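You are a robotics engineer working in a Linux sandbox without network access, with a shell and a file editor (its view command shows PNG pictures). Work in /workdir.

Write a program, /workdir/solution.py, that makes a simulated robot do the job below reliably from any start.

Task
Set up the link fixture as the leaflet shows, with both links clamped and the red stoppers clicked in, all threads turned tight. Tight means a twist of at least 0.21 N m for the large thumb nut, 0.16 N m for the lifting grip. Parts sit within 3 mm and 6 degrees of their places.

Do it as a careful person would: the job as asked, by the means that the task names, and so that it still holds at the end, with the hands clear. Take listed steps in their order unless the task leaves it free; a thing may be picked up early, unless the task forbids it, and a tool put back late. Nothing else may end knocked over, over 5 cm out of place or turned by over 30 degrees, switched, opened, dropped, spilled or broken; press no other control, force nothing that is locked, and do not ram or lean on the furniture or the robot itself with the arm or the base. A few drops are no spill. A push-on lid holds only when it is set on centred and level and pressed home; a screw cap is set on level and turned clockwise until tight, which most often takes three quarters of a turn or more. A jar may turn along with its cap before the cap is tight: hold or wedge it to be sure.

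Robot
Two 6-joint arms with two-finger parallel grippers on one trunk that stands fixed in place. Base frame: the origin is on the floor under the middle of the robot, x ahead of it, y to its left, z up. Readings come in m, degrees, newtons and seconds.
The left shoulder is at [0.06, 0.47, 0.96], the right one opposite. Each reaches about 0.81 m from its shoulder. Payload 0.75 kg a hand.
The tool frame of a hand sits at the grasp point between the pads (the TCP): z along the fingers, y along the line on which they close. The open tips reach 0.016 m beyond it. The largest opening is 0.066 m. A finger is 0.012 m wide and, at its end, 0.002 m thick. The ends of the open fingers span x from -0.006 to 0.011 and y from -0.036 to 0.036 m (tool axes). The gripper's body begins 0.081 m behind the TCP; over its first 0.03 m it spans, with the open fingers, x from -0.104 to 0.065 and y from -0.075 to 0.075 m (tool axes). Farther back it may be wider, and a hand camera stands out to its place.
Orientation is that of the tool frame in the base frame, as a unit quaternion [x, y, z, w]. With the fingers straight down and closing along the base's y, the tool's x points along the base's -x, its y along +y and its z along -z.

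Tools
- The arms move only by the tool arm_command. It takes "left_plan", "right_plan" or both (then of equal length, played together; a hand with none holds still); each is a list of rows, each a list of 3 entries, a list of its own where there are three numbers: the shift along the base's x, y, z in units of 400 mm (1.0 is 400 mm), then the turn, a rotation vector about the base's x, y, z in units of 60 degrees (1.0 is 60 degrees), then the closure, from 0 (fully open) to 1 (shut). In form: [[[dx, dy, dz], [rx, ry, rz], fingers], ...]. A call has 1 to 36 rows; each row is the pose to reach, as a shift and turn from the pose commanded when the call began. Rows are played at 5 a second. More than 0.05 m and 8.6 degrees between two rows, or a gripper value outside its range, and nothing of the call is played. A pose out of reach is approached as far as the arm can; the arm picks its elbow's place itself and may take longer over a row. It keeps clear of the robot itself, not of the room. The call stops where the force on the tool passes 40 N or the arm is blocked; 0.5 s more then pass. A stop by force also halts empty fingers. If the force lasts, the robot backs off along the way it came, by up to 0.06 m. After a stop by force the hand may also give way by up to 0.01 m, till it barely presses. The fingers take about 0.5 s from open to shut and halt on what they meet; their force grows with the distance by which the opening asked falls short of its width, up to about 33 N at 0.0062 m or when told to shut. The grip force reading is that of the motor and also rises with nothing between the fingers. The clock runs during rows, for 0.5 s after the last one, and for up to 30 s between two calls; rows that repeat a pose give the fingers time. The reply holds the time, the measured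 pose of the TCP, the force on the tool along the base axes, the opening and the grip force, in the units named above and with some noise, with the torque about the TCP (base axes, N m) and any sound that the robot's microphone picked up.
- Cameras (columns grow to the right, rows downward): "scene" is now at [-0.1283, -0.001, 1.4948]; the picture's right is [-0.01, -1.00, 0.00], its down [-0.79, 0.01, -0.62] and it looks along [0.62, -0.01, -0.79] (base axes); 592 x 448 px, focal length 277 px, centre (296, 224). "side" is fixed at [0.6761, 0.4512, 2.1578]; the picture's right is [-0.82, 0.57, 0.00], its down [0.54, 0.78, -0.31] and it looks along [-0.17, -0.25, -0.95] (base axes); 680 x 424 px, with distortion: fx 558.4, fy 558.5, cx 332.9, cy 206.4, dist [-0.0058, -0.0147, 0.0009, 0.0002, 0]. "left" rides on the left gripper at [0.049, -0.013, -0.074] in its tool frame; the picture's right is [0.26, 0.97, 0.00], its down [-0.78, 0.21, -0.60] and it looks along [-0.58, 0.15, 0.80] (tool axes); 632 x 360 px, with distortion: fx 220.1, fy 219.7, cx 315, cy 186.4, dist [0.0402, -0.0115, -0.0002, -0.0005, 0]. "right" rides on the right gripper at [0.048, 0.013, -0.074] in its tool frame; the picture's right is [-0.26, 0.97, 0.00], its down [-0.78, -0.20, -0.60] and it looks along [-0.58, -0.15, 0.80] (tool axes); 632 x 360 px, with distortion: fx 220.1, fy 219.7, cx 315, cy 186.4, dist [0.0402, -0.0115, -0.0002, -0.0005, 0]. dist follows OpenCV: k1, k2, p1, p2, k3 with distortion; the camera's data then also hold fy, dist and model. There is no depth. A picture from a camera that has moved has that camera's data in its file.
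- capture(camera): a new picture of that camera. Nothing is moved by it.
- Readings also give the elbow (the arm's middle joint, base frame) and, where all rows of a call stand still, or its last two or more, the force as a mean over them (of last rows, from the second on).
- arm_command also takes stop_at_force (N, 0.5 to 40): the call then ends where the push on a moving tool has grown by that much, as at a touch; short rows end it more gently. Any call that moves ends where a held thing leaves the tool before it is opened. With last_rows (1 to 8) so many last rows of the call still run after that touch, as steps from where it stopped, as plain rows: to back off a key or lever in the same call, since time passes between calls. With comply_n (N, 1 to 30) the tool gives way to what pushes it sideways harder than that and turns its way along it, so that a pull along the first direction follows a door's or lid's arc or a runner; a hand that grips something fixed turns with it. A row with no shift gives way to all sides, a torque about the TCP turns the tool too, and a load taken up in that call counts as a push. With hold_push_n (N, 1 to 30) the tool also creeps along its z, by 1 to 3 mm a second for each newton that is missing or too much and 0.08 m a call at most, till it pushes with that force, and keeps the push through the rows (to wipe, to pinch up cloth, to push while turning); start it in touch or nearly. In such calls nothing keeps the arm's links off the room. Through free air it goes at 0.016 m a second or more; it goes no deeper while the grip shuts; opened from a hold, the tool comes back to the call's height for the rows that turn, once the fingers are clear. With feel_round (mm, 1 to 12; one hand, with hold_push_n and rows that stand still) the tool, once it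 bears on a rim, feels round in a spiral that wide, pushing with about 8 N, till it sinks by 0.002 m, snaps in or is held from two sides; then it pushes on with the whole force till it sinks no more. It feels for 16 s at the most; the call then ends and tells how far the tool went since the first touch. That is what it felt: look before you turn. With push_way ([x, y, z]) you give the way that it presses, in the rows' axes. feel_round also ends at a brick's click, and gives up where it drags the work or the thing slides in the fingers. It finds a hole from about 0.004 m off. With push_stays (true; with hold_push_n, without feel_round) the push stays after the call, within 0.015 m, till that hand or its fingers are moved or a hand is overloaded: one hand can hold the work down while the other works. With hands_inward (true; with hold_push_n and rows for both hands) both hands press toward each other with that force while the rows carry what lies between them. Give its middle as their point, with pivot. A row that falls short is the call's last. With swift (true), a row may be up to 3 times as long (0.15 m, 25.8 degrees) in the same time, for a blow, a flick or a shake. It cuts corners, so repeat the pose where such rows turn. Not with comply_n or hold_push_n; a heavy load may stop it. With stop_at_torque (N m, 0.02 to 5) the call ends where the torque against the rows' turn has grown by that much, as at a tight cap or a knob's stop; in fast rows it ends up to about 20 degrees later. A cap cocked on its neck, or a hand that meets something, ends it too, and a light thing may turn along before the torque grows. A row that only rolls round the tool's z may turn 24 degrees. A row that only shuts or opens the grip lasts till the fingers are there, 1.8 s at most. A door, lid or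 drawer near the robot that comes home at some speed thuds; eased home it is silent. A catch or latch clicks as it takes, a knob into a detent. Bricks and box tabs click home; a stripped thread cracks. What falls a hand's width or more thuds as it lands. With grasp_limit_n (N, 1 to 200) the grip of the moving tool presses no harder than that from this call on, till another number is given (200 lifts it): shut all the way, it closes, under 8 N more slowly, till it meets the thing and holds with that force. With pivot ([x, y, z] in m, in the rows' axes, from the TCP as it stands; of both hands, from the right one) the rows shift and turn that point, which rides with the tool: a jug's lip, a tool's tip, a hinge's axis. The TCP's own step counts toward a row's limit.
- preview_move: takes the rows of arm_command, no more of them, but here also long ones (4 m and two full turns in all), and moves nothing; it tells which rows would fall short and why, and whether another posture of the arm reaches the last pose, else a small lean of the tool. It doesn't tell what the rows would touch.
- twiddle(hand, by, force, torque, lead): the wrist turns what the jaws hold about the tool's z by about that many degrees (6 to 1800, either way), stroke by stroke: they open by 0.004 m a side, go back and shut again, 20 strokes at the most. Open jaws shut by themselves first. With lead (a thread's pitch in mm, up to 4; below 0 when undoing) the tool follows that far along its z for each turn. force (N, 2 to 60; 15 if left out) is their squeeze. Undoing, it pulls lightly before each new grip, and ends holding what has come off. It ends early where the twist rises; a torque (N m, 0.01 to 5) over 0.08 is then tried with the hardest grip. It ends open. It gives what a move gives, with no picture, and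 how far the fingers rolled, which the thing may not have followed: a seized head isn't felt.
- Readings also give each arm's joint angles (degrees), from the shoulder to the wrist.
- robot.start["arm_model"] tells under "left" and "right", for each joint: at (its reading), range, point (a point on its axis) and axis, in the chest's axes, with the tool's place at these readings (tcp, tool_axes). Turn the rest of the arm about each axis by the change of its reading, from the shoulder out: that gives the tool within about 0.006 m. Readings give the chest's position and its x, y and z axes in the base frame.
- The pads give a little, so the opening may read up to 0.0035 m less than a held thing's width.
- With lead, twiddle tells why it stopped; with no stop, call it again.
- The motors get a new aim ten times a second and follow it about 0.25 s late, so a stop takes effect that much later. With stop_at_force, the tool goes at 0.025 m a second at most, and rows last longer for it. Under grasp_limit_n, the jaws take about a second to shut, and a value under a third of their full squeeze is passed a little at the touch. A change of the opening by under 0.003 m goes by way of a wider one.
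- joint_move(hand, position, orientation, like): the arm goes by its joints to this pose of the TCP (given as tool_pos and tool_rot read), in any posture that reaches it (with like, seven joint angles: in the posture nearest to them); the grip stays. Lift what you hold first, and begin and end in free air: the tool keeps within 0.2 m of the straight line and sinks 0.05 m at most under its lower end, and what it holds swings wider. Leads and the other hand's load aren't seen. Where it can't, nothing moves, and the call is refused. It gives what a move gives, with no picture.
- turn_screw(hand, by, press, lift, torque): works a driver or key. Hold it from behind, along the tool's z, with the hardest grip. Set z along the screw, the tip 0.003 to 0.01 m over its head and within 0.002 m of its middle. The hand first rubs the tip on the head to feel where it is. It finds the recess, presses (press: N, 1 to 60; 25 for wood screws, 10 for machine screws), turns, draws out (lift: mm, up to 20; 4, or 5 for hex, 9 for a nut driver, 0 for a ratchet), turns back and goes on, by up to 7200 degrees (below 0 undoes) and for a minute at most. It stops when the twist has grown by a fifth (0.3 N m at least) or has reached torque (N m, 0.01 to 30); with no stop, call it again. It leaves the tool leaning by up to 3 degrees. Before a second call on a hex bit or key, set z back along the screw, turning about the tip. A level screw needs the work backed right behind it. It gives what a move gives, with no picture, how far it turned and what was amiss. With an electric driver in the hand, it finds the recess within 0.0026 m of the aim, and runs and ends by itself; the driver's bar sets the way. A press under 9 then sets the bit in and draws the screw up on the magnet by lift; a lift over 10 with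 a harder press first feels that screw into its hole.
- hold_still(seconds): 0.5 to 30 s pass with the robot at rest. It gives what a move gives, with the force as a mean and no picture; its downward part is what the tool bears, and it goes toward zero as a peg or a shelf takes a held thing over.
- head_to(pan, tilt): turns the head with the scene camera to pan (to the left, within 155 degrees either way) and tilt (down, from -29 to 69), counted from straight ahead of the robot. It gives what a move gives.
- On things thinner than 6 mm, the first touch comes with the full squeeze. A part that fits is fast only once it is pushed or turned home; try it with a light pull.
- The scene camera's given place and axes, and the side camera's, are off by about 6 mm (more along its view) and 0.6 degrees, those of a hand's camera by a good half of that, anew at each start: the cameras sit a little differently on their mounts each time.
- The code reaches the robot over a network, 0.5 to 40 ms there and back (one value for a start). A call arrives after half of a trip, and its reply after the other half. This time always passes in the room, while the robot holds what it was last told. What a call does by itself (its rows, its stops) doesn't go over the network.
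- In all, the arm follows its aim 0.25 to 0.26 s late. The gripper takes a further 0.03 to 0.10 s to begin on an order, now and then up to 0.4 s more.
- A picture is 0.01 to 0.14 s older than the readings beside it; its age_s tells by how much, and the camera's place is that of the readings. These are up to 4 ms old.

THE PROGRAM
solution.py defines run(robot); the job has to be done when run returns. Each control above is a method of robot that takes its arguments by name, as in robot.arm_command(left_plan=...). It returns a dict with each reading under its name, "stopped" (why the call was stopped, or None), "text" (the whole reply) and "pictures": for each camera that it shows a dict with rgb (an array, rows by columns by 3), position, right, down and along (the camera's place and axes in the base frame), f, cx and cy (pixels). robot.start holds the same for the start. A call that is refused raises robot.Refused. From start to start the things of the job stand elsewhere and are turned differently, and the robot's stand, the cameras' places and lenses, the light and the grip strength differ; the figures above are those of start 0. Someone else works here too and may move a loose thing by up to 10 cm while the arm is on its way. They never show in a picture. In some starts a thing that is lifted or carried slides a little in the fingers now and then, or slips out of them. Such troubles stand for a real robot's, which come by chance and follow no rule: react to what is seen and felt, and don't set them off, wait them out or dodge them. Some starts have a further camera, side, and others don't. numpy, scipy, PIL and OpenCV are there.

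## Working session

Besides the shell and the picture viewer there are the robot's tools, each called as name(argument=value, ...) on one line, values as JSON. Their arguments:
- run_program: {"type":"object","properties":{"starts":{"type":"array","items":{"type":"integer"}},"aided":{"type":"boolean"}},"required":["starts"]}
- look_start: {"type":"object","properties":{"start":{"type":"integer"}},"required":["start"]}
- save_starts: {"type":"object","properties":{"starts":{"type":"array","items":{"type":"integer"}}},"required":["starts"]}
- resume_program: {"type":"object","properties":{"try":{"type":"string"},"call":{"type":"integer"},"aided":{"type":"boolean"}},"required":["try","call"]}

Start 0 reads:
time_s: 0.0
left_tool_pos: [0.3328, 0.2537, 1.0594]
left_tool_rot: [0.0, 1.0, 0.004, -0.003]
left_force: [0.0, -0.6, -0.2]
left_torque: [0.01, 0.03, -0.03]
left_finger_gap: 0.0659
left_grip_force: 0.1
left_joint angles: [38.4, -1.7, 0.0, 92.2, 0.0, 90.2, 38.4]
left_elbow: [0.0994, 0.4395, 1.2612]
right_tool_pos: [0.2823, -0.0676, 1.0821]
right_tool_rot: [0.0, 1.0, -0.005, -0.003]
right_force: [-0.6, 0.1, -0.3]
right_torque: [-0.01, 0.02, 0.03]
right_finger_gap: 0.0658
right_grip_force: 0.1
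right_joint angles: [61.1, 22.5, 0.0, 54.5, 0.0, 103.8, 61.0]
right_elbow: [0.1423, -0.3201, 1.2129]
chest position: [-0.0001, 0.0001, 0.96]
chest axes: [[1.0, 0.0, 0.0], [0.0, 1.0, 0.0], [0.0, 0.0, 1.0]]
head pan, tilt: [-0.7, 52.0]
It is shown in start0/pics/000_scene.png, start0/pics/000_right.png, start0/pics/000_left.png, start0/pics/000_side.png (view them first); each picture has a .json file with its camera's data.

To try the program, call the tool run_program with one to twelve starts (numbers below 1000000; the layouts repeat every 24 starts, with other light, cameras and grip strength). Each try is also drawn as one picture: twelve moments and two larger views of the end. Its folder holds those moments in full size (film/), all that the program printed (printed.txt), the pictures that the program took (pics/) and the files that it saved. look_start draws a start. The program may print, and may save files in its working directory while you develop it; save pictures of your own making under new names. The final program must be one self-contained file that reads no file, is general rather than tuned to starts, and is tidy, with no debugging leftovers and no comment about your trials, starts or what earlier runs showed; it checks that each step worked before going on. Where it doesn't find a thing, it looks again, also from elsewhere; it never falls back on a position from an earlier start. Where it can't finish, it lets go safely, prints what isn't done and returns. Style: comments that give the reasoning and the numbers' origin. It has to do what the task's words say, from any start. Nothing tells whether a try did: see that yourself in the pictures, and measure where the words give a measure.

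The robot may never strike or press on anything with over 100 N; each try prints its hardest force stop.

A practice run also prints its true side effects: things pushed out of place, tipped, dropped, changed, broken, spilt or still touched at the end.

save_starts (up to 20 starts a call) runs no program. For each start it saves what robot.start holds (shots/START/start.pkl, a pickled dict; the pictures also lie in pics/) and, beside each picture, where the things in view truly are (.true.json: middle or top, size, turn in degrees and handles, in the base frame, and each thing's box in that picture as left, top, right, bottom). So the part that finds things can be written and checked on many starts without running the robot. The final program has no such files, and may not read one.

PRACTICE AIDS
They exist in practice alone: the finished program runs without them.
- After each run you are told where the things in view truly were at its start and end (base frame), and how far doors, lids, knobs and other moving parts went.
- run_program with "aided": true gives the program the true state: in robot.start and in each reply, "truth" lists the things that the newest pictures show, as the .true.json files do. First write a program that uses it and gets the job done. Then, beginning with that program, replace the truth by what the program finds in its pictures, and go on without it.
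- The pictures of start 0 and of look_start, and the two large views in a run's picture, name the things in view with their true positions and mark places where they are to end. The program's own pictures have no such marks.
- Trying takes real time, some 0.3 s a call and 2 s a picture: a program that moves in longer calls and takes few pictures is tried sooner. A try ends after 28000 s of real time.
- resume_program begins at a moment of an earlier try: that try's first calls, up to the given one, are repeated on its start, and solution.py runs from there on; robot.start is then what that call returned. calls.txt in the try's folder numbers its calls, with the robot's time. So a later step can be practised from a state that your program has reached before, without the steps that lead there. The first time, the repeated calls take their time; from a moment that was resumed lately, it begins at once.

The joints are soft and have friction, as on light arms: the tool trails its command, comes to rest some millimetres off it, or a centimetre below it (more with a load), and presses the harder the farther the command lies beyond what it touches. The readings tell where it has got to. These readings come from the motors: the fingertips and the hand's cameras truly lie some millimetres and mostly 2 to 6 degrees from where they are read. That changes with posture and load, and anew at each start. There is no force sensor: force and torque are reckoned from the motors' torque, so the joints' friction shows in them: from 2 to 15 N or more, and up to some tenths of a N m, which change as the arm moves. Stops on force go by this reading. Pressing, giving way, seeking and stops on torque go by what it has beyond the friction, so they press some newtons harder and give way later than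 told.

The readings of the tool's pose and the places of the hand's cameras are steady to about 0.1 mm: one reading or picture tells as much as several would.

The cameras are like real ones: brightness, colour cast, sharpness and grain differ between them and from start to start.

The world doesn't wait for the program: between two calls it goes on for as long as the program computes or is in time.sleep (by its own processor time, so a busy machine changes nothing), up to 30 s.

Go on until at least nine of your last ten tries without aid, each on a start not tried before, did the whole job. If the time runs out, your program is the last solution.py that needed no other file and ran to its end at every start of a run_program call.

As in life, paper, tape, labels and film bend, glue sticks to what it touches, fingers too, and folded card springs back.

```bash
cd /workdir && ls -laR . | head -50 && for f in start0/pics/*.json; do echo $f; cat $f; echo; done; nproc; free -g; python3 -c "import numpy, scipy, cv2, PIL; print(numpy.__version__, scipy.__version__, cv2.__version__, PIL.__version__)"
```

```text
.:
total 16
drwxr-xr-x  4 agent agent 4096 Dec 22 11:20 .
drwxr-xr-x 22 root  root  4096 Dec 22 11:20 ..
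drwxr-xr-x  2 agent agent 4096 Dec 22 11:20 pics
drwxr-xr-x  3 agent agent 4096 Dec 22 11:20 start0

./pics:
total 8
drwxr-xr-x 2 agent agent 4096 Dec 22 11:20 .
drwxr-xr-x 4 agent agent 4096 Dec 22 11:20 ..

./start0:
total 12
drwxr-xr-x 3 agent agent 4096 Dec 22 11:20 .
drwxr-xr-x 4 agent agent 4096 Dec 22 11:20 ..
drwxr-xr-x 2 agent agent 4096 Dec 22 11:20 pics

./start0/pics:
total 1316
drwxr-xr-x 2 agent agent   4096 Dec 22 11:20 .
drwxr-xr-x 3 agent agent   4096 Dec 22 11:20 ..
-rw-r--r-- 1 agent agent    278 Jan  1  1970 000_left.json
-rw-r--r-- 1 agent agent 282370 Jan  1  1970 000_left.png
-rw-r--r-- 1 agent agent    279 Jan  1  1970 000_right.json
-rw-r--r-- 1 agent agent 303356 Jan  1  1970 000_right.png
-rw-r--r-- 1 agent agent    198 Jan  1  1970 000_scene.json
-rw-r--r-- 1 agent agent 340331 Jan  1  1970 000_scene.png
-rw-r--r-- 1 agent agent    277 Jan  1  1970 000_side.json
-rw-r--r-- 1 agent agent 385687 Jan  1  1970 000_side.png
start0/pics/000_left.json
{"position": [0.2863, 0.2399, 1.1339], "right": [-0.2566, 0.9665, 0.0086], "down": [0.7802, 0.2019, 0.5921], "along": [0.5705, 0.1586, -0.8058], "f": 220.1, "cx": 315.0, "cy": 186.4, "fy": 219.7, "dist": [0.0402, -0.0115, -0.0002, -0.0005, 0], "model": "radial", "age_s": 0.028}
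start0/pics/000_right.json
{"position": [0.2348, -0.0541, 1.156], "right": [0.2549, 0.9668, -0.0128], "down": [0.7794, -0.1976, 0.5945], "along": [0.5723, -0.1615, -0.804], "f": 220.1, "cx": 315.0, "cy": 186.4, "fy": 219.7, "dist": [0.0402, -0.0115, -0.0002, -0.0005, 0], "model": "radial", "age_s": 0.041}
start0/pics/000_scene.json
{"position": [-0.1283, -0.001, 1.4948], "right": [-0.0129, -0.9999, 0.0], "down": [-0.788, 0.0102, -0.6156], "along": [0.6155, -0.008, -0.7881], "f": 277.1, "cx": 296.0, "cy": 224.0, "age_s": 0.044}
start0/pics/000_side.json
{"position": [0.6761, 0.4512, 2.1578], "right": [-0.8226, 0.5686, 0.0], "down": [0.5414, 0.7832, -0.3058], "along": [-0.1739, -0.2515, -0.9521], "f": 558.4, "cx": 332.9, "cy": 206.4, "fy": 558.5, "dist": [-0.0058, -0.0147, 0.0009, 0.0002, 0], "model": "radial", "age_s": 0.047}
2
               total        used        free      shared  buff/cache   available
Mem:               3           0           3           0           0           3
Swap:              0           0           0
2.3.5 1.16.1 4.12.0 12.3.0
```

View /workdir/start0/pics/000_scene.png

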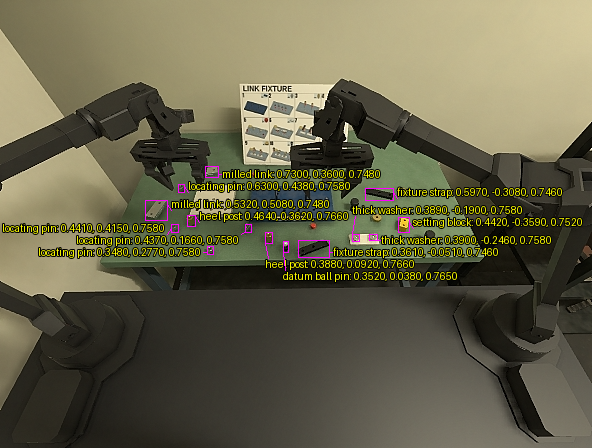

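View /workdir/start0/pics/000_right.png

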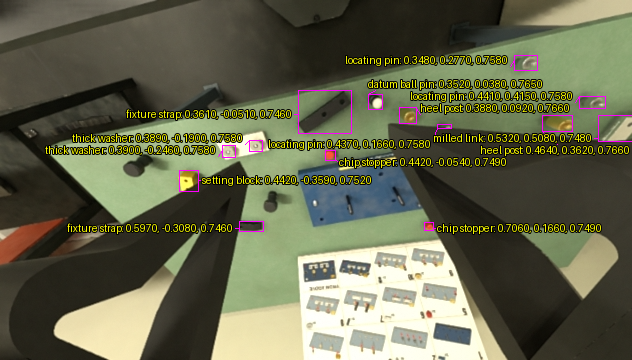

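View /workdir/start0/pics/000_left.png

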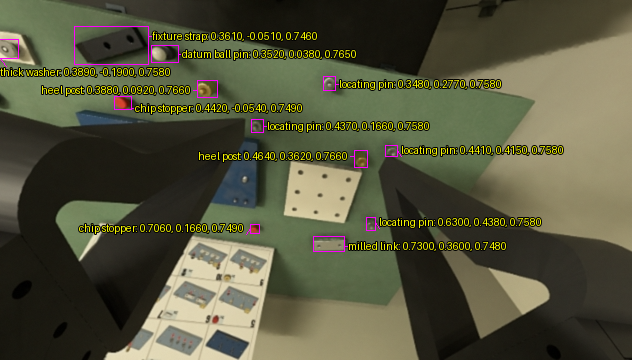

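View /workdir/start0/pics/000_side.png

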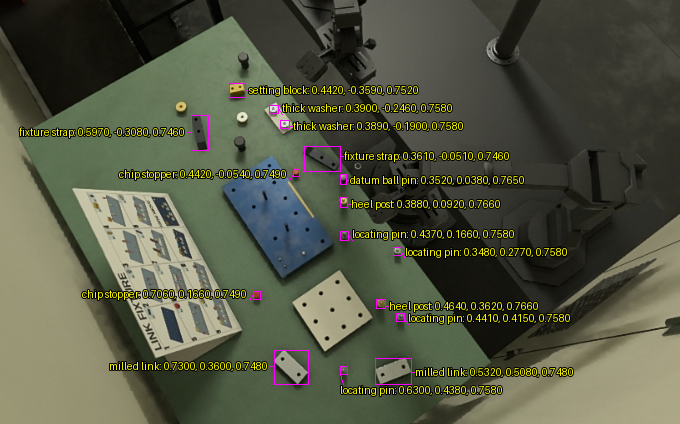

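save_starts(starts=[0,1,2,3,4,5,6,7,8,9,10,11,12,13,14,15,16,17,18,19])

```text
shots/0: start.pkl, pics/000_scene.true.json, pics/000_right.true.json, pics/000_left.true.json, pics/000_side.true.json
shots/1: start.pkl, pics/000_scene.true.json, pics/000_right.true.json, pics/000_left.true.json, pics/000_side.true.json
shots/2: start.pkl, pics/000_scene.true.json, pics/000_right.true.json, pics/000_left.true.json, pics/000_side.true.json
shots/3: start.pkl, pics/000_scene.true.json, pics/000_right.true.json, pics/000_left.true.json, pics/000_side.true.json
shots/4: start.pkl, pics/000_scene.true.json, pics/000_right.true.json, pics/000_left.true.json, pics/000_side.true.json
shots/5: start.pkl, pics/000_scene.true.json, pics/000_right.true.json, pics/000_left.true.json, pics/000_side.true.json
shots/6: start.pkl, pics/000_scene.true.json, pics/000_right.true.json, pics/000_left.true.json, pics/000_side.true.json
shots/7: start.pkl, pics/000_scene.true.json, pics/000_right.true.json, pics/000_left.true.json, pics/000_side.true.json
shots/8: start.pkl, pics/000_scene.true.json, pics/000_right.true.json, pics/000_left.true.json, pics/000_side.true.json
shots/9: start.pkl, pics/000_scene.true.json, pics/000_right.true.json, pics/000_left.true.json, pics/000_side.true.json
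shots/10: start.pkl, pics/000_scene.true.json, pics/000_right.true.json, pics/000_left.true.json, pics/000_side.true.json
shots/11: start.pkl, pics/000_scene.true.json, pics/000_right.true.json, pics/000_left.true.json, pics/000_side.true.json
shots/12: start.pkl, pics/000_scene.true.json, pics/000_right.true.json, pics/000_left.true.json, pics/000_side.true.json
shots/13: start.pkl, pics/000_scene.true.json, pics/000_right.true.json, pics/000_left.true.json, pics/000_side.true.json
shots/14: start.pkl, pics/000_scene.true.json, pics/000_right.true.json, pics/000_left.true.json, pics/000_side.true.json
shots/15: start.pkl, pics/000_scene.true.json, pics/000_right.true.json, pics/000_left.true.json, pics/000_side.true.json
shots/16: start.pkl, pics/000_scene.true.json, pics/000_right.true.json, pics/000_left.true.json, pics/000_side.true.json
shots/17: start.pkl, pics/000_scene.true.json, pics/000_right.true.json, pics/000_left.true.json, pics/000_side.true.json
shots/18: start.pkl, pics/000_scene.true.json, pics/000_right.true.json, pics/000_left.true.json, pics/000_side.true.json
shots/19: start.pkl, pics/000_scene.true.json, pics/000_right.true.json, pics/000_left.true.json, pics/000_side.true.json
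```

save_starts(starts=[20,21,22,23])

```text
shots/20: start.pkl, pics/000_scene.true.json, pics/000_right.true.json, pics/000_left.true.json, pics/000_side.true.json
shots/21: start.pkl, pics/000_scene.true.json, pics/000_right.true.json, pics/000_left.true.json, pics/000_side.true.json
shots/22: start.pkl, pics/000_scene.true.json, pics/000_right.true.json, pics/000_left.true.json, pics/000_side.true.json
shots/23: start.pkl, pics/000_scene.true.json, pics/000_right.true.json, pics/000_left.true.json, pics/000_side.true.json
```

```bash
cd /workdir && ls shots/0 shots/0/pics; cat shots/0/pics/000_side.true.json; echo; python3 -c "
import pickle
d=pickle.load(open('shots/0/start.pkl','rb'))
for k,v in d.items():
    if k=='pictures':
        for c,p in v.items(): print(c,{a:(b if a!='rgb' else b.shape) for a,b in p.items()})
    else: print(k,repr(v))
"
```

```text
shots/0:
pics
start.pkl

shots/0/pics:
000_left.json
000_left.png
000_left.true.json
000_right.json
000_right.png
000_right.true.json
000_scene.json
000_scene.png
000_scene.true.json
000_side.json
000_side.png
000_side.true.json
{"time_s": 0.0, "things": [{"name": "locating pin", "centre": [0.348, 0.277, 0.758], "size": [0.018, 0.018, 0.037], "yaw": -37.0, "tilt": 0, "foot_top_z": [0.74, 0.777], "box": [393, 247, 401, 255]}, {"name": "locating pin", "centre": [0.63, 0.438, 0.758], "size": [0.018, 0.018, 0.037], "yaw": -116.0, "tilt": 0, "foot_top_z": [0.74, 0.777], "box": [340, 366, 347, 374]}, {"name": "locating pin", "centre": [0.441, 0.415, 0.758], "size": [0.018, 0.018, 0.037], "yaw": 56.0, "tilt": 0, "foot_top_z": [0.74, 0.777], "box": [396, 313, 404, 321]}, {"name": "locating pin", "centre": [0.437, 0.166, 0.758], "size": [0.018, 0.018, 0.037], "yaw": 56.0, "tilt": 0, "foot_top_z": [0.74, 0.777], "box":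 [340, 231, 348, 240]}, {"name": "heel post", "centre": [0.464, 0.362, 0.766], "size": [0.02, 0.02, 0.051], "yaw": 22.0, "tilt": 0, "foot_top_z": [0.74, 0.791], "box": [376, 299, 385, 308]}, {"name": "heel post", "centre": [0.388, 0.092, 0.766], "size": [0.02, 0.02, 0.051], "yaw": 90.0, "tilt": 0, "foot_top_z": [0.74, 0.791], "box": [340, 197, 347, 207]}, {"name": "datum ball pin", "centre": [0.352, 0.038, 0.765], "size": [0.018, 0.018, 0.051], "yaw": -39.0, "tilt": 0, "foot_top_z": [0.74, 0.791], "box": [340, 174, 346, 184]}, {"name": "setting block", "centre": [0.442, -0.359, 0.752], "size": [0.04, 0.025, 0.025], "yaw": 158.0, "tilt": 0, "foot_top_z": [0.74, 0.765], "box": [229, 83, 245, 97]}, {"name": "milled link", "centre": [0.532, 0.508, 0.748], "size": [0.08, 0.036, 0.016], "yaw": -14.0, "tilt": 0, "foot_top_z": [0.74, 0.756], "box": [375, 358, 411, 384]}, {"name": "fixture strap", "centre": [0.361, -0.051, 0.746], "size": [0.024, 0.102, 0.012], "yaw": 23.0, "tilt": 0, "foot_top_z": [0.74, 0.752], "box": [304, 146, 340, 171]}, {"name": "thick washer", "centre": [0.389, -0.19, 0.758], "size": [0.023, 0.023, 0.005], "yaw": -89.0, "tilt": 0, "foot_top_z": [0.756, 0.761], "box": [280, 120, 289, 128]}, {"name": "milled link", "centre": [0.73, 0.36, 0.748], "size": [0.08, 0.036, 0.016], "yaw": -77.0, "tilt": 0, "foot_top_z": [0.74, 0.756], "box": [274, 350, 308, 384]}, {"name": "fixture strap", "centre": [0.597, -0.308, 0.746], "size": [0.024, 0.102, 0.012], "yaw": 161.0, "tilt": 0, "foot_top_z": [0.74, 0.752], "box": [191, 115, 208, 150]}, {"name": "thick washer", "centre": [0.39, -0.246, 0.758], "size": [0.023, 0.023, 0.005], "yaw": -89.0, "tilt": 0, "foot_top_z": [0.756, 0.761], "box": [269, 105, 278, 113]}, {"name": "chip stopper", "centre": [0.706, 0.166, 0.749], "size":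 [0.018, 0.018, 0.019], "yaw": 132.0, "tilt": 0, "foot_top_z": [0.74, 0.759], "box": [253, 291, 260, 299]}, {"name": "chip stopper", "centre": [0.442, -0.054, 0.749], "size": [0.018, 0.018, 0.019], "yaw": -8.0, "tilt": 0, "foot_top_z": [0.74, 0.759], "box": [293, 169, 299, 176]}]}
stopped None
text 'time_s: 0.0\nleft_tool_pos: [0.3328, 0.2537, 1.0594]\nleft_tool_rot: [0.0, 1.0, 0.004, -0.003]\nleft_force: [0.0, -0.6, -0.2]\nleft_torque: [0.01, 0.03, -0.03]\nleft_finger_gap: 0.0659\nleft_grip_force: 0.1\nleft_joint angles: [38.4, -1.7, 0.0, 92.2, 0.0, 90.2, 38.4]\nleft_elbow: [0.0994, 0.4395, 1.2612]\nright_tool_pos: [0.2823, -0.0676, 1.0821]\nright_tool_rot: [0.0, 1.0, -0.005, -0.003]\nright_force: [-0.6, 0.1, -0.3]\nright_torque: [-0.01, 0.02, 0.03]\nright_finger_gap: 0.0658\nright_grip_force: 0.1\nright_joint angles: [61.1, 22.5, 0.0, 54.5, 0.0, 103.8, 61.0]\nright_elbow: [0.1423, -0.3201, 1.2129]\nchest position: [-0.0001, 0.0001, 0.96]\nchest axes: [[1.0, 0.0, 0.0], [0.0, 1.0, 0.0], [0.0, 0.0, 1.0]]\nhead pan, tilt: [-0.7, 52.0]'
time_s 0.0
left_tool_pos [0.3328, 0.2537, 1.0594]
left_tool_rot [0.0, 1.0, 0.004, -0.003]
left_force [0.0, -0.6, -0.2]
left_torque [0.01, 0.03, -0.03]
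left_finger_gap 0.0659
left_grip_force 0.1
left_joint angles [38.4, -1.7, 0.0, 92.2, 0.0, 90.2, 38.4]
left_elbow [0.0994, 0.4395, 1.2612]
right_tool_pos [0.2823, -0.0676, 1.0821]
right_tool_rot [0.0, 1.0, -0.005, -0.003]
right_force [-0.6, 0.1, -0.3]
right_torque [-0.01, 0.02, 0.03]
right_finger_gap 0.0658
right_grip_force 0.1
right_joint angles [61.1, 22.5, 0.0, 54.5, 0.0, 103.8, 61.0]
right_elbow [0.1423, -0.3201, 1.2129]
chest position [-0.0001, 0.0001, 0.96]
chest axes [[1.0, 0.0, 0.0], [0.0, 1.0, 0.0], [0.0, 0.0, 1.0]]
head pan, tilt [-0.7, 52.0]
scene {'position': array([-1.2830e-01, -1.0000e-03,  1.4948e+00]), 'right': array([-0.0129, -0.9999,  0.    ]), 'down': array([-0.788 ,  0.0102, -0.6156]), 'along': array([ 0.6155, -0.008 , -0.7881]), 'f': 277.1, 'cx': 296.0, 'cy': 224.0, 'age_s': 0.044, 'rgb': (448, 592, 3)}
right {'position': array([ 0.2348, -0.0541,  1.156 ]), 'right': array([ 0.2549,  0.9668, -0.0128]), 'down': array([ 0.7794, -0.1976,  0.5945]), 'along': array([ 0.5723, -0.1615, -0.804 ]), 'f': 220.1, 'cx': 315.0, 'cy': 186.4, 'fy': 219.7, 'dist': array([ 0.0402, -0.0115, -0.0002, -0.0005,  0.    ]), 'model': 'radial', 'age_s': 0.041, 'rgb': (360, 632, 3)}
left {'position': array([0.2863, 0.2399, 1.1339]), 'right': array([-0.2566,  0.9665,  0.0086]), 'down': array([0.7802, 0.2019, 0.5921]), 'along': array([ 0.5705,  0.1586, -0.8058]), 'f': 220.1, 'cx': 315.0, 'cy': 186.4, 'fy': 219.7, 'dist': array([ 0.0402, -0.0115, -0.0002, -0.0005,  0.    ]), 'model': 'radial', 'age_s': 0.028, 'rgb': (360, 632, 3)}
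side {'position': array([0.6761, 0.4512, 2.1578]), 'right': array([-0.8226,  0.5686,  0.    ]), 'down': array([ 0.5414,  0.7832, -0.3058]), 'along': array([-0.1739, -0.2515, -0.9521]), 'f': 558.4, 'cx': 332.9, 'cy': 206.4, 'fy': 558.5, 'dist': array([-0.0058, -0.0147,  0.0009,  0.0002,  0.    ]), 'model': 'radial', 'age_s': 0.047, 'rgb': (424, 680, 3)}
arm_model {'left': {'at': [38.42, -1.74, 0.0, 92.22, -0.03, 90.16, 38.39], 'range': [[-175.0, 175.0], [-104.0, 70.0], [0.0, 0.0], [2.0, 178.0], [-175.0, 175.0], [-105.0, 126.0], [-175.0, 175.0]], 'point': [[0.06, 0.47, -0.048], [0.06, 0.47, 0.0], [0.06, 0.47, 0.0], [0.0995, 0.4387, 0.3017], [0.2562, 0.3144, 0.3], [0.3345, 0.2522, 0.2992], [0.3336, 0.253, 0.1944]], 'axis': [[0.0, 0.0, -1.0], [0.6215, 0.7834, 0.0], [0.0, 0.0, 0.0], [0.6215, 0.7834, 0.0], [-0.7834, 0.6214, 0.0083], [0.6215, 0.7834, 0.0006], [0.0083, -0.0073, 0.9999]], 'slides': [False, False, False, False, False, False, False], 'tcp': [0.3329, 0.2537, 0.0994], 'tool_axes': [[-1.0, -0.0002, 0.0075], [-0.0001, 1.0, 0.0073], [-0.0075, 0.0073, -0.9999]]}, 'right': {'at': [61.06, 22.53, 0.0, 54.45, 0.02, 103.75, 60.99], 'range': [[-175.0, 175.0], [-104.0, 70.0], [0.0, 0.0], [2.0, 178.0], [-175.0, 175.0], [-105.0, 126.0], [-175.0, 175.0]], 'point': [[0.06, -0.47, -0.0481], [0.06, -0.47, 0.0], [0.06, -0.47, 0.0], [0.1422, -0.3213, 0.2543], [0.2365, -0.1507, 0.2993], [0.2837, -0.0654, 0.3218], [0.283, -0.0666, 0.2171]], 'axis': [[0.0, 0.0, 1.0], [-0.8751, 0.4839, 0.0], [0.0, 0.0, 0.0], [-0.8751, 0.4839, 0.0], [0.4714, 0.8527, 0.2252], [-0.8752, 0.4838, 0.0003], [-0.0065, -0.0112, -0.9999]], 'slides': [False, False, False, False, False, False, False], 'tcp': [0.2824, -0.0677, 0.1221], 'tool_axes': [[-1.0, -0.0004, 0.0058], [-0.0005, 0.9999, -0.0112], [-0.0057, -0.0112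, -0.9999]]}}
```

```bash
cd /workdir && python3 -c "
from PIL import Image
import os
for s in range(24): print(s, sorted(os.listdir(f'shots/{s}/pics'))[-3:])
im=Image.open('shots/0/pics/000_side.png'); print(im.size)
im.crop((0,0,480,424)).resize((1440,1272),Image.LANCZOS).save('pics/a.png')
"

```

```text
0 ['000_side.json', '000_side.png', '000_side.true.json']
1 ['000_side.json', '000_side.png', '000_side.true.json']
2 ['000_side.json', '000_side.png', '000_side.true.json']
3 ['000_side.json', '000_side.png', '000_side.true.json']
4 ['000_side.json', '000_side.png', '000_side.true.json']
5 ['000_side.json', '000_side.png', '000_side.true.json']
6 ['000_side.json', '000_side.png', '000_side.true.json']
7 ['000_side.json', '000_side.png', '000_side.true.json']
8 ['000_side.json', '000_side.png', '000_side.true.json']
9 ['000_side.json', '000_side.png', '000_side.true.json']
10 ['000_side.json', '000_side.png', '000_side.true.json']
11 ['000_side.json', '000_side.png', '000_side.true.json']
12 ['000_side.json', '000_side.png', '000_side.true.json']
13 ['000_side.json', '000_side.png', '000_side.true.json']
14 ['000_side.json', '000_side.png', '000_side.true.json']
15 ['000_side.json', '000_side.png', '000_side.true.json']
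16 ['000_side.json', '000_side.png', '000_side.true.json']
17 ['000_side.json', '000_side.png', '000_side.true.json']
18 ['000_side.json', '000_side.png', '000_side.true.json']
19 ['000_side.json', '000_side.png', '000_side.true.json']
20 ['000_side.json', '000_side.png', '000_side.true.json']
21 ['000_side.json', '000_side.png', '000_side.true.json']
22 ['000_side.json', '000_side.png', '000_side.true.json']
23 ['000_side.json', '000_side.png', '000_side.true.json']
(680, 424)
```

View /workdir/pics/a.png

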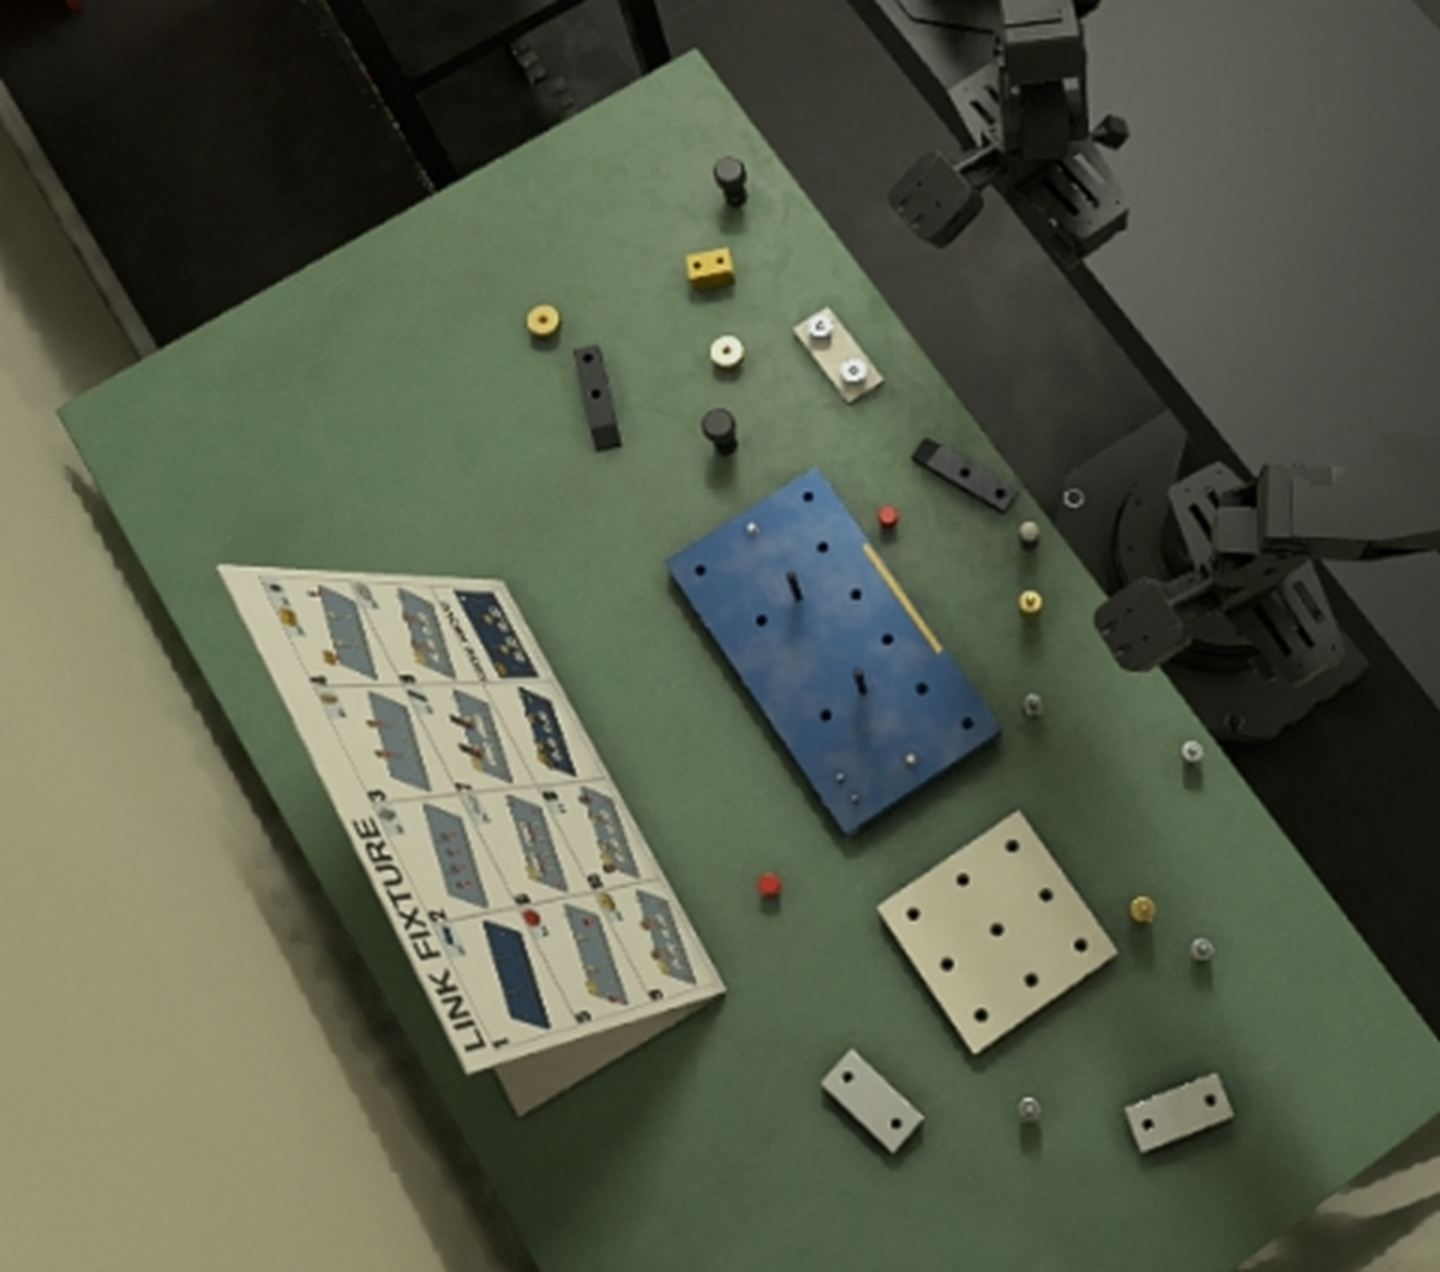

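```bash
cd /workdir && python3 -c "
from PIL import Image
import os
for g in range(4):
    W=Image.new('RGB',(680*2,424*3))
    for i in range(6):
        im=Image.open(f'shots/{g*6+i}/pics/000_side.png')
        W.paste(im,(680*(i%2),424*(i//2)))
    W.save(f'pics/side{g}.png')
"

```

```text
(no output)
```

View /workdir/pics/side0.png

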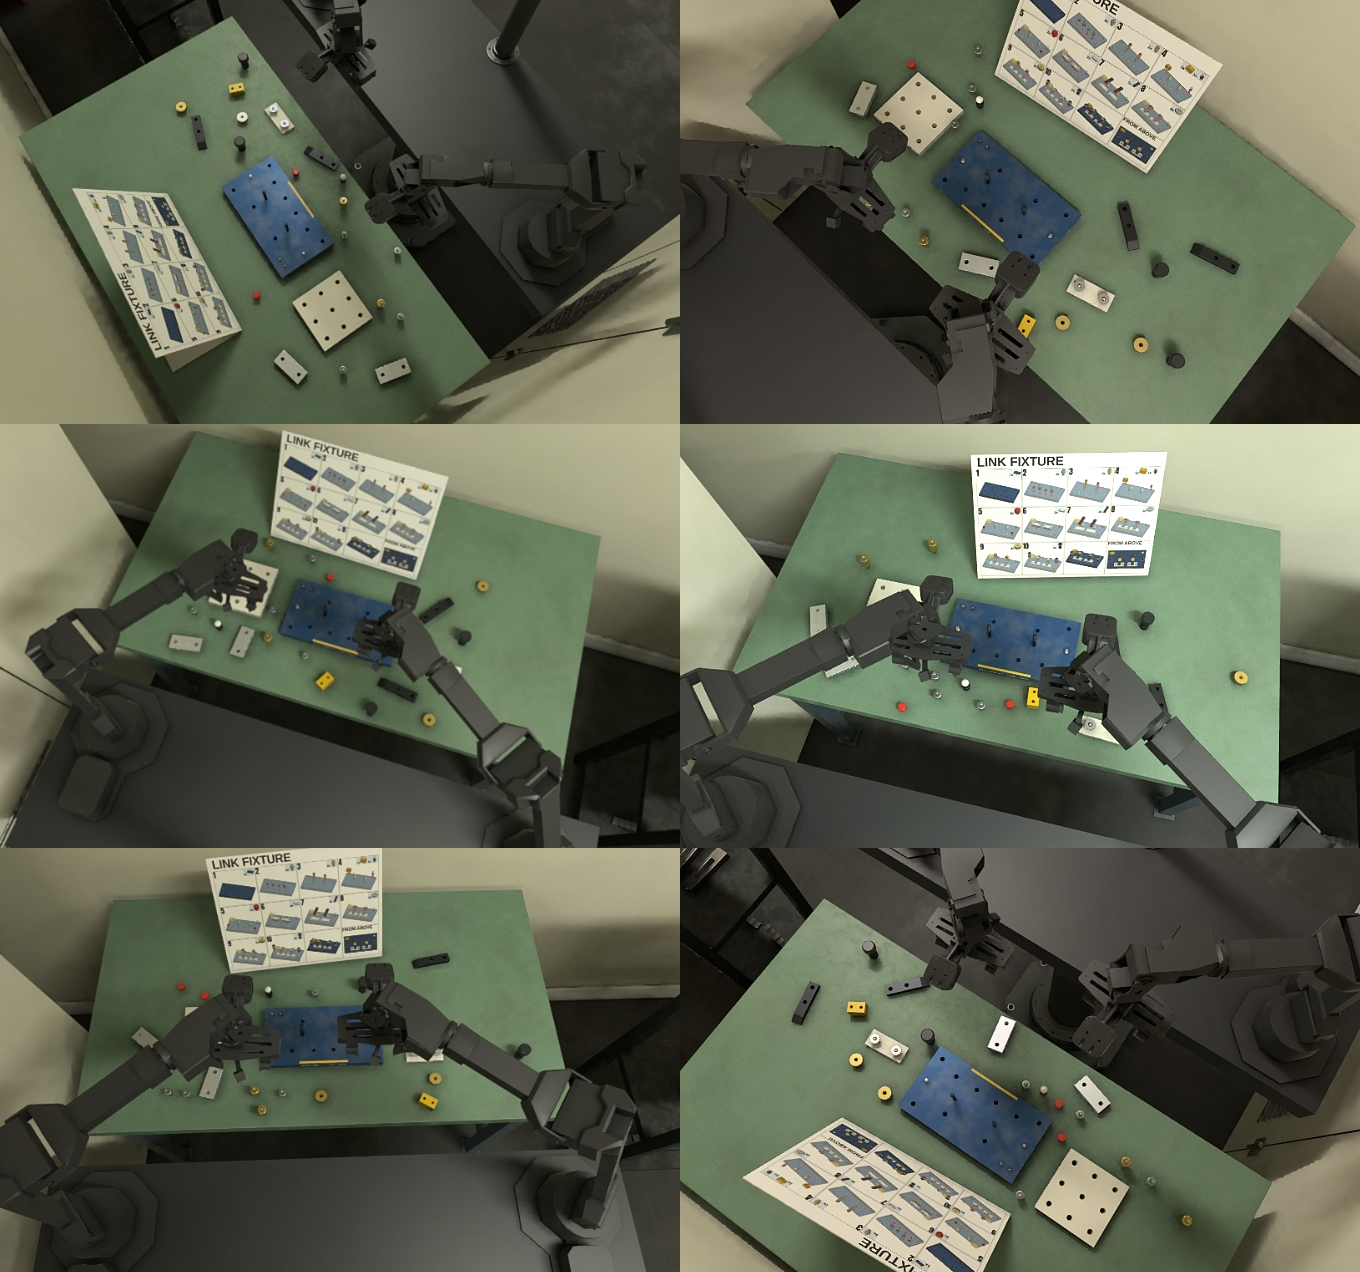

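View /workdir/pics/side1.png

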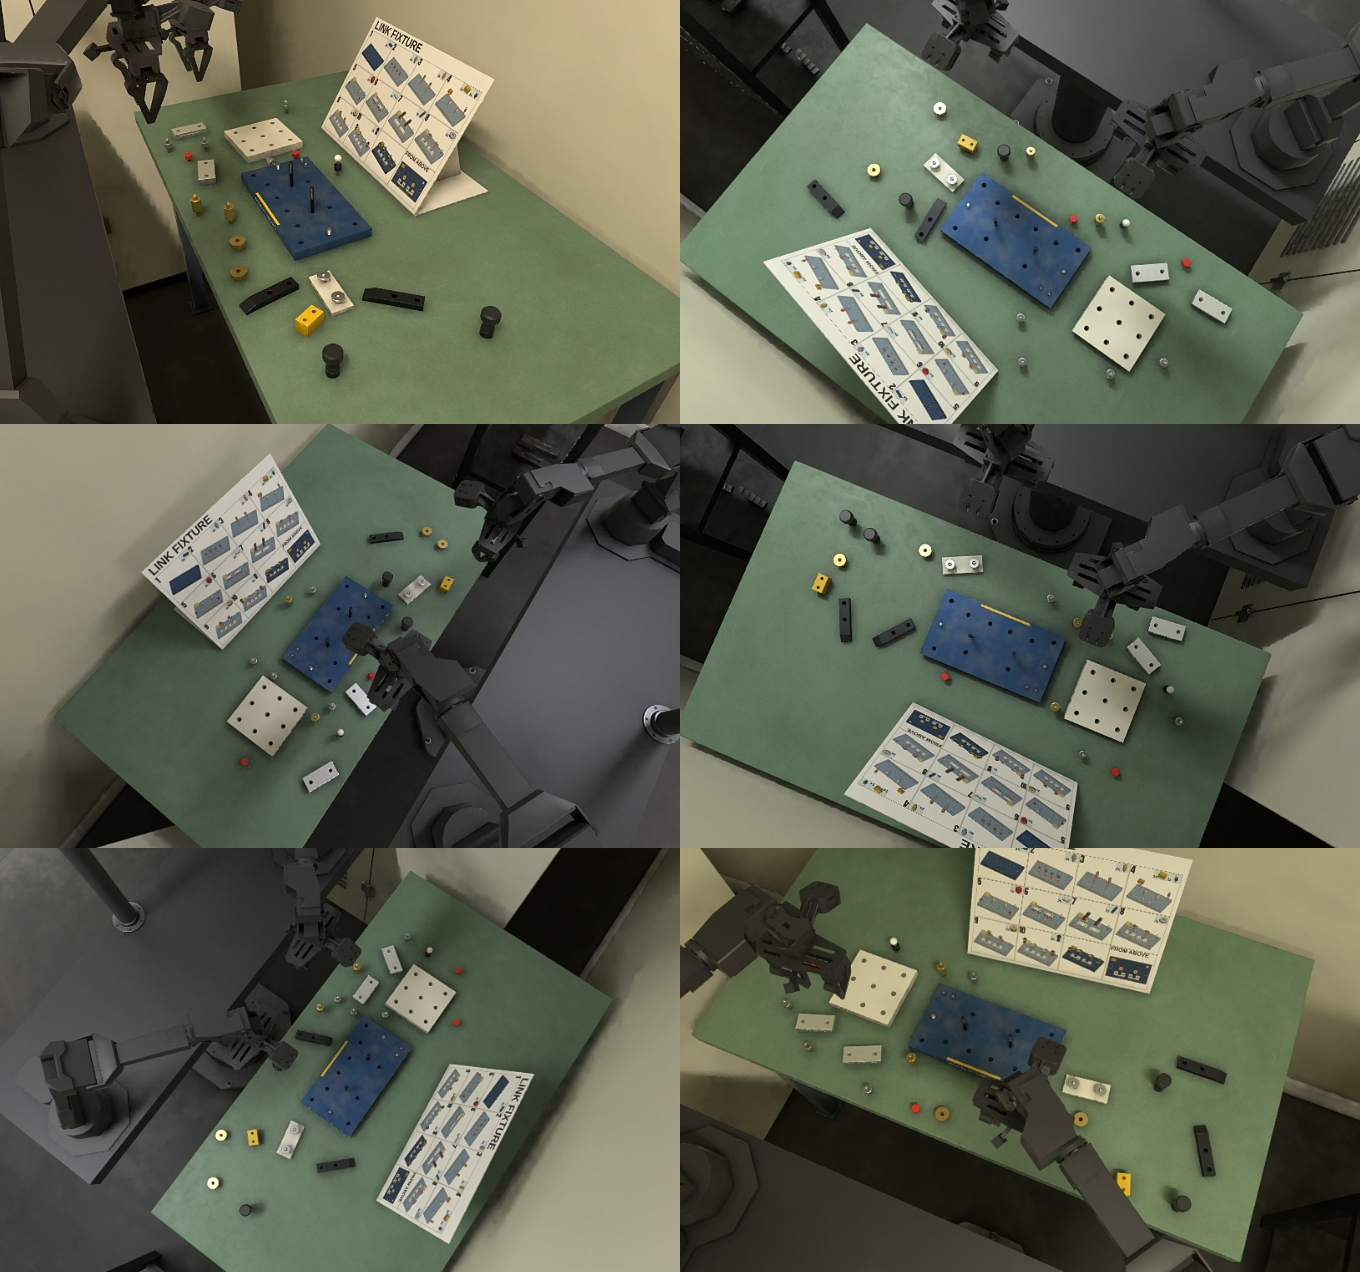

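```bash
cd /workdir && cat > stats.py <<'E'
import json,glob,pickle,numpy as np
from collections import defaultdict
A=defaultdict(list)
for s in range(24):
    seen={}
    for f in glob.glob(f'shots/{s}/pics/*.true.json'):
        d=json.load(open(f))
        if set(d)-{'time_s','things'}: print(d.keys())
        for t in d['things']:
            seen[(t['name'],tuple(t.get('centre',t.get('top',[]))))]=t
    for t in seen.values(): A[t['name']].append(t)
    d=pickle.load(open(f'shots/{s}/start.pkl','rb'))
    p=d['pictures']
    print(s,len(seen),d['chest position'],d['left_tool_pos'],d['right_tool_pos'],d['head pan, tilt'],p['scene']['position'],p['scene']['f'],p['left']['f'],p['left']['cx'],p['left']['dist'][:2],p['right']['f'], min(t['foot_top_z'][0] for t in seen.values()))
for n,l in A.items():
    c=np.array([t['centre'] for t in l])
    print(n,len(l),c.min(0),c.max(0),set(tuple(t['size']) for t in l),set(t['tilt'] for t in l), set(k for t in l for k in t))
E
python3 stats.py; python3 -c "import matplotlib; print(matplotlib.__version__)"; pip list 2>/dev/null; which gcc g++ cc
```

```text
0 16 [-0.0001, 0.0001, 0.96] [0.3328, 0.2537, 1.0594] [0.2823, -0.0676, 1.0821] [-0.7, 52.0] [-1.2830e-01 -1.0000e-03  1.4948e+00] 277.1 220.1 315.0 [ 0.0402 -0.0115] 220.1 0.74
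1 16 [-0.0, -0.0002, 0.9601] [0.3277, 0.1353, 1.0234] [0.3118, -0.1668, 1.0625] [-1.5, 46.9] [-0.1232 -0.0022  1.5022] 283.2 220.1 315.0 [ 0.0402 -0.0115] 220.1 0.74
2 16 [-0.0001, 0.0, 0.9601] [0.3826, 0.285, 0.9868] [0.3476, -0.0686, 1.0275] [10.1, 47.7] [-0.1253  0.0146  1.5009] 234.3 220.1 315.0 [ 0.0402 -0.0115] 220.1 0.74
3 16 [0.0, -0.0, 0.96] [0.3809, 0.1725, 0.9805] [0.3394, -0.1006, 1.035] [5.8, 50.1] [-0.1267  0.0082  1.4975] 306.5 220.1 315.0 [ 0.0402 -0.0115] 220.1 0.74
4 16 [0.0, 0.0, 0.9599] [0.3128, 0.1666, 1.0446] [0.3432, -0.0855, 1.0275] [-0.3, 47.4] [-1.2370e-01 -4.0000e-04  1.5013e+00] 273.4 220.1 315.0 [ 0.0402 -0.0115] 220.1 0.74
5 16 [0.0002, -0.0003, 0.96] [0.3119, 0.1674, 1.0706] [0.3344, -0.1158, 0.9901] [5.2, 51.2] [-0.1278  0.0073  1.4959] 250.7 220.1 315.0 [ 0.0402 -0.0115] 220.1 0.74
6 16 [-0.0001, -0.0, 0.96] [0.4227, 0.2519, 0.9817] [0.2844, -0.0576, 1.061] [-2.1, 49.1] [-0.1234 -0.003   1.4965] 278.6 220.1 315.0 [ 0.0402 -0.0115] 220.1 0.738
7 16 [-0.0001, 0.0001, 0.9602] [0.3436, 0.2388, 1.0517] [0.3364, -0.1113, 1.0355] [8.5, 52.2] [-0.1294  0.0116  1.4946] 240.8 220.1 315.0 [ 0.0402 -0.0115] 220.1 0.74
8 16 [0.0001, -0.0001, 0.9599] [0.3512, 0.3161, 0.9981] [0.3484, -0.0621, 1.0075] [13.9, 49.8] [-0.1284  0.0194  1.4979] 256.3 220.1 315.0 [ 0.0402 -0.0115] 220.1 0.74
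9 16 [-0.0002, -0.0001, 0.9598] [0.3782, 0.1789, 0.996] [0.284, -0.0596, 1.0698] [-2.8, 49.7] [-0.1261 -0.004   1.498 ] 302.1 220.1 315.0 [ 0.0402 -0.0115] 220.1 0.74
10 16 [0.0, 0.0, 0.96] [0.3216, 0.1481, 1.0432] [0.3383, -0.1039, 0.993] [2.4, 59.0] [-0.1363  0.003   1.4857] 304.0 220.1 315.0 [ 0.0402 -0.0115] 220.1 0.74
11 16 [-0.0001, -0.0001, 0.9601] [0.4323, 0.3515, 1.0385] [0.352, -0.0343, 0.9563] [-0.6, 49.8] [-1.2610e-01 -8.0000e-04  1.4979e+00] 289.7 220.1 315.0 [ 0.0402 -0.0115] 220.1 0.74
12 16 [-0.0001, 0.0001, 0.9602] [0.3731, 0.1893, 1.0106] [0.3308, -0.1268, 0.9909] [4.4, 54.0] [-0.1307  0.0058  1.4922] 255.0 220.1 315.0 [ 0.0402 -0.0115] 220.1 0.736
13 16 [0.0001, -0.0001, 0.9599] [0.4407, 0.2551, 0.9859] [0.3479, -0.0627, 0.9976] [1.4, 57.7] [-0.1347  0.0017  1.4874] 246.3 220.1 315.0 [ 0.0402 -0.0115] 220.1 0.74
14 16 [0.0001, -0.0001, 0.9602] [0.3547, 0.222, 1.0329] [0.3371, -0.1076, 0.9796] [-4.7, 52.6] [-0.1292 -0.0064  1.494 ] 245.7 220.1 315.0 [ 0.0402 -0.0115] 220.1 0.74
15 16 [-0.0, -0.0, 0.9599] [0.4247, 0.299, 1.0146] [0.3436, -0.0835, 0.9934] [0.9, 52.5] [-1.2880e-01  1.2000e-03  1.4942e+00] 253.2 220.1 315.0 [ 0.0402 -0.0115] 220.1 0.74
16 16 [0.0, -0.0, 0.96] [0.3986, 0.291, 1.0528] [0.2839, -0.0599, 1.0685] [0.0, 48.4] [-0.1247  0.      1.4999] 239.7 220.1 315.0 [ 0.0402 -0.0115] 220.1 0.74
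17 16 [-0.0, 0.0001, 0.96] [0.3179, 0.1557, 1.0504] [0.3399, -0.098, 1.0162] [-0.9, 58.0] [-1.3500e-01 -1.2000e-03  1.4869e+00] 260.1 220.1 315.0 [ 0.0402 -0.0115] 220.1 0.74
18 16 [0.0, -0.0, 0.9599] [0.3577, 0.2182, 1.063] [0.325, -0.1413, 1.0508] [5.4, 52.1] [-0.1288  0.0074  1.4947] 257.2 220.1 315.0 [ 0.0402 -0.0115] 220.1 0.74
19 16 [0.0001, -0.0, 0.96] [0.3396, 0.3424, 0.981] [0.3531, -0.0213, 0.9557] [8.6, 57.7] [-0.1355  0.0108  1.4873] 247.5 220.1 315.0 [ 0.0402 -0.0115] 220.1 0.74
20 16 [-0.0, -0.0001, 0.9601] [0.424, 0.2503, 1.006] [0.3275, -0.1349, 1.0373] [0.2, 41.9] [-1.1890e-01  3.0000e-04  1.5096e+00] 271.2 220.1 315.0 [ 0.0402 -0.0115] 220.1 0.736
21 16 [0.0001, 0.0001, 0.9601] [0.3224, 0.1471, 1.0244] [0.2806, -0.0727, 1.0641] [7.0, 58.3] [-0.1359  0.0087  1.4866] 234.9 220.1 315.0 [ 0.0402 -0.0115] 220.1 0.74
22 16 [-0.0, 0.0002, 0.9599] [0.3841, 0.1657, 0.9886] [0.3402, -0.0961, 0.9805] [2.9, 49.2] [-0.1254  0.0041  1.4988] 261.4 220.1 315.0 [ 0.0402 -0.0115] 220.1 0.74
23 16 [0.0, -0.0002, 0.96] [0.3159, 0.161, 1.0624] [0.3305, -0.1272, 1.0063] [-5.5, 54.4] [-0.1313 -0.0072  1.4916] 256.8 220.1 315.0 [ 0.0402 -0.0115] 220.1 0.74
locating pin 96 [ 0.347 -0.074  0.749] [0.774 0.558 0.758] {(0.018, 0.018, 0.037)} {0, 90} {'size', 'foot_top_z', 'tilt', 'yaw', 'name', 'centre', 'box'}
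heel post 48 [ 0.303 -0.015  0.75 ] [0.756 0.503 0.766] {(0.02, 0.02, 0.051)} {0, 90} {'size', 'foot_top_z', 'tilt', 'yaw', 'name', 'centre', 'box'}
datum ball pin 24 [0.352 0.038 0.765] [0.71  0.462 0.765] {(0.018, 0.018, 0.051)} {0} {'size', 'foot_top_z', 'tilt', 'yaw', 'name', 'centre', 'box'}
setting block 24 [ 0.316 -0.431  0.752] [0.692 0.069 0.752] {(0.04, 0.025, 0.025)} {0} {'size', 'foot_top_z', 'tilt', 'yaw', 'name', 'centre', 'box'}
milled link 48 [ 0.318 -0.034  0.748] [0.754 0.551 0.748] {(0.08, 0.036, 0.016)} {0} {'size', 'foot_top_z', 'tilt', 'yaw', 'name', 'centre', 'box'}
fixture strap 48 [ 0.313 -0.451  0.746] [0.751 0.212 0.746] {(0.024, 0.102, 0.012)} {0} {'size', 'foot_top_z', 'tilt', 'yaw', 'name', 'centre', 'box'}
thick washer 48 [ 0.335 -0.294  0.758] [0.537 0.016 0.758] {(0.023, 0.023, 0.005)} {0} {'size', 'foot_top_z', 'tilt', 'yaw', 'name', 'centre', 'box'}
chip stopper 46 [ 0.336 -0.054  0.749] [0.712 0.625 0.749] {(0.018, 0.018, 0.019)} {0, 180} {'size', 'foot_top_z', 'tilt', 'yaw', 'name', 'centre', 'box'}
large thumb nut 2 [ 0.316 -0.204  0.748] [0.364 0.141 0.748] {(0.03, 0.03, 0.016)} {0} {'size', 'foot_top_z', 'tilt', 'yaw', 'name', 'centre'}Traceback (most recent call last):
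  File "<string>", line 1, in <module>
    import matplotlib; print(matplotlib.__version__)
    ^^^^^^^^^^^^^^^^^
ModuleNotFoundError: No module named 'matplotlib'
which: no gcc in (/usr/local/sbin:/usr/local/bin:/usr/sbin:/usr/bin:/sbin:/bin)
which: no g++ in (/usr/local/sbin:/usr/local/bin:/usr/sbin:/usr/bin:/sbin:/bin)
which: no cc in (/usr/local/sbin:/usr/local/bin:/usr/sbin:/usr/bin:/sbin:/bin)
```

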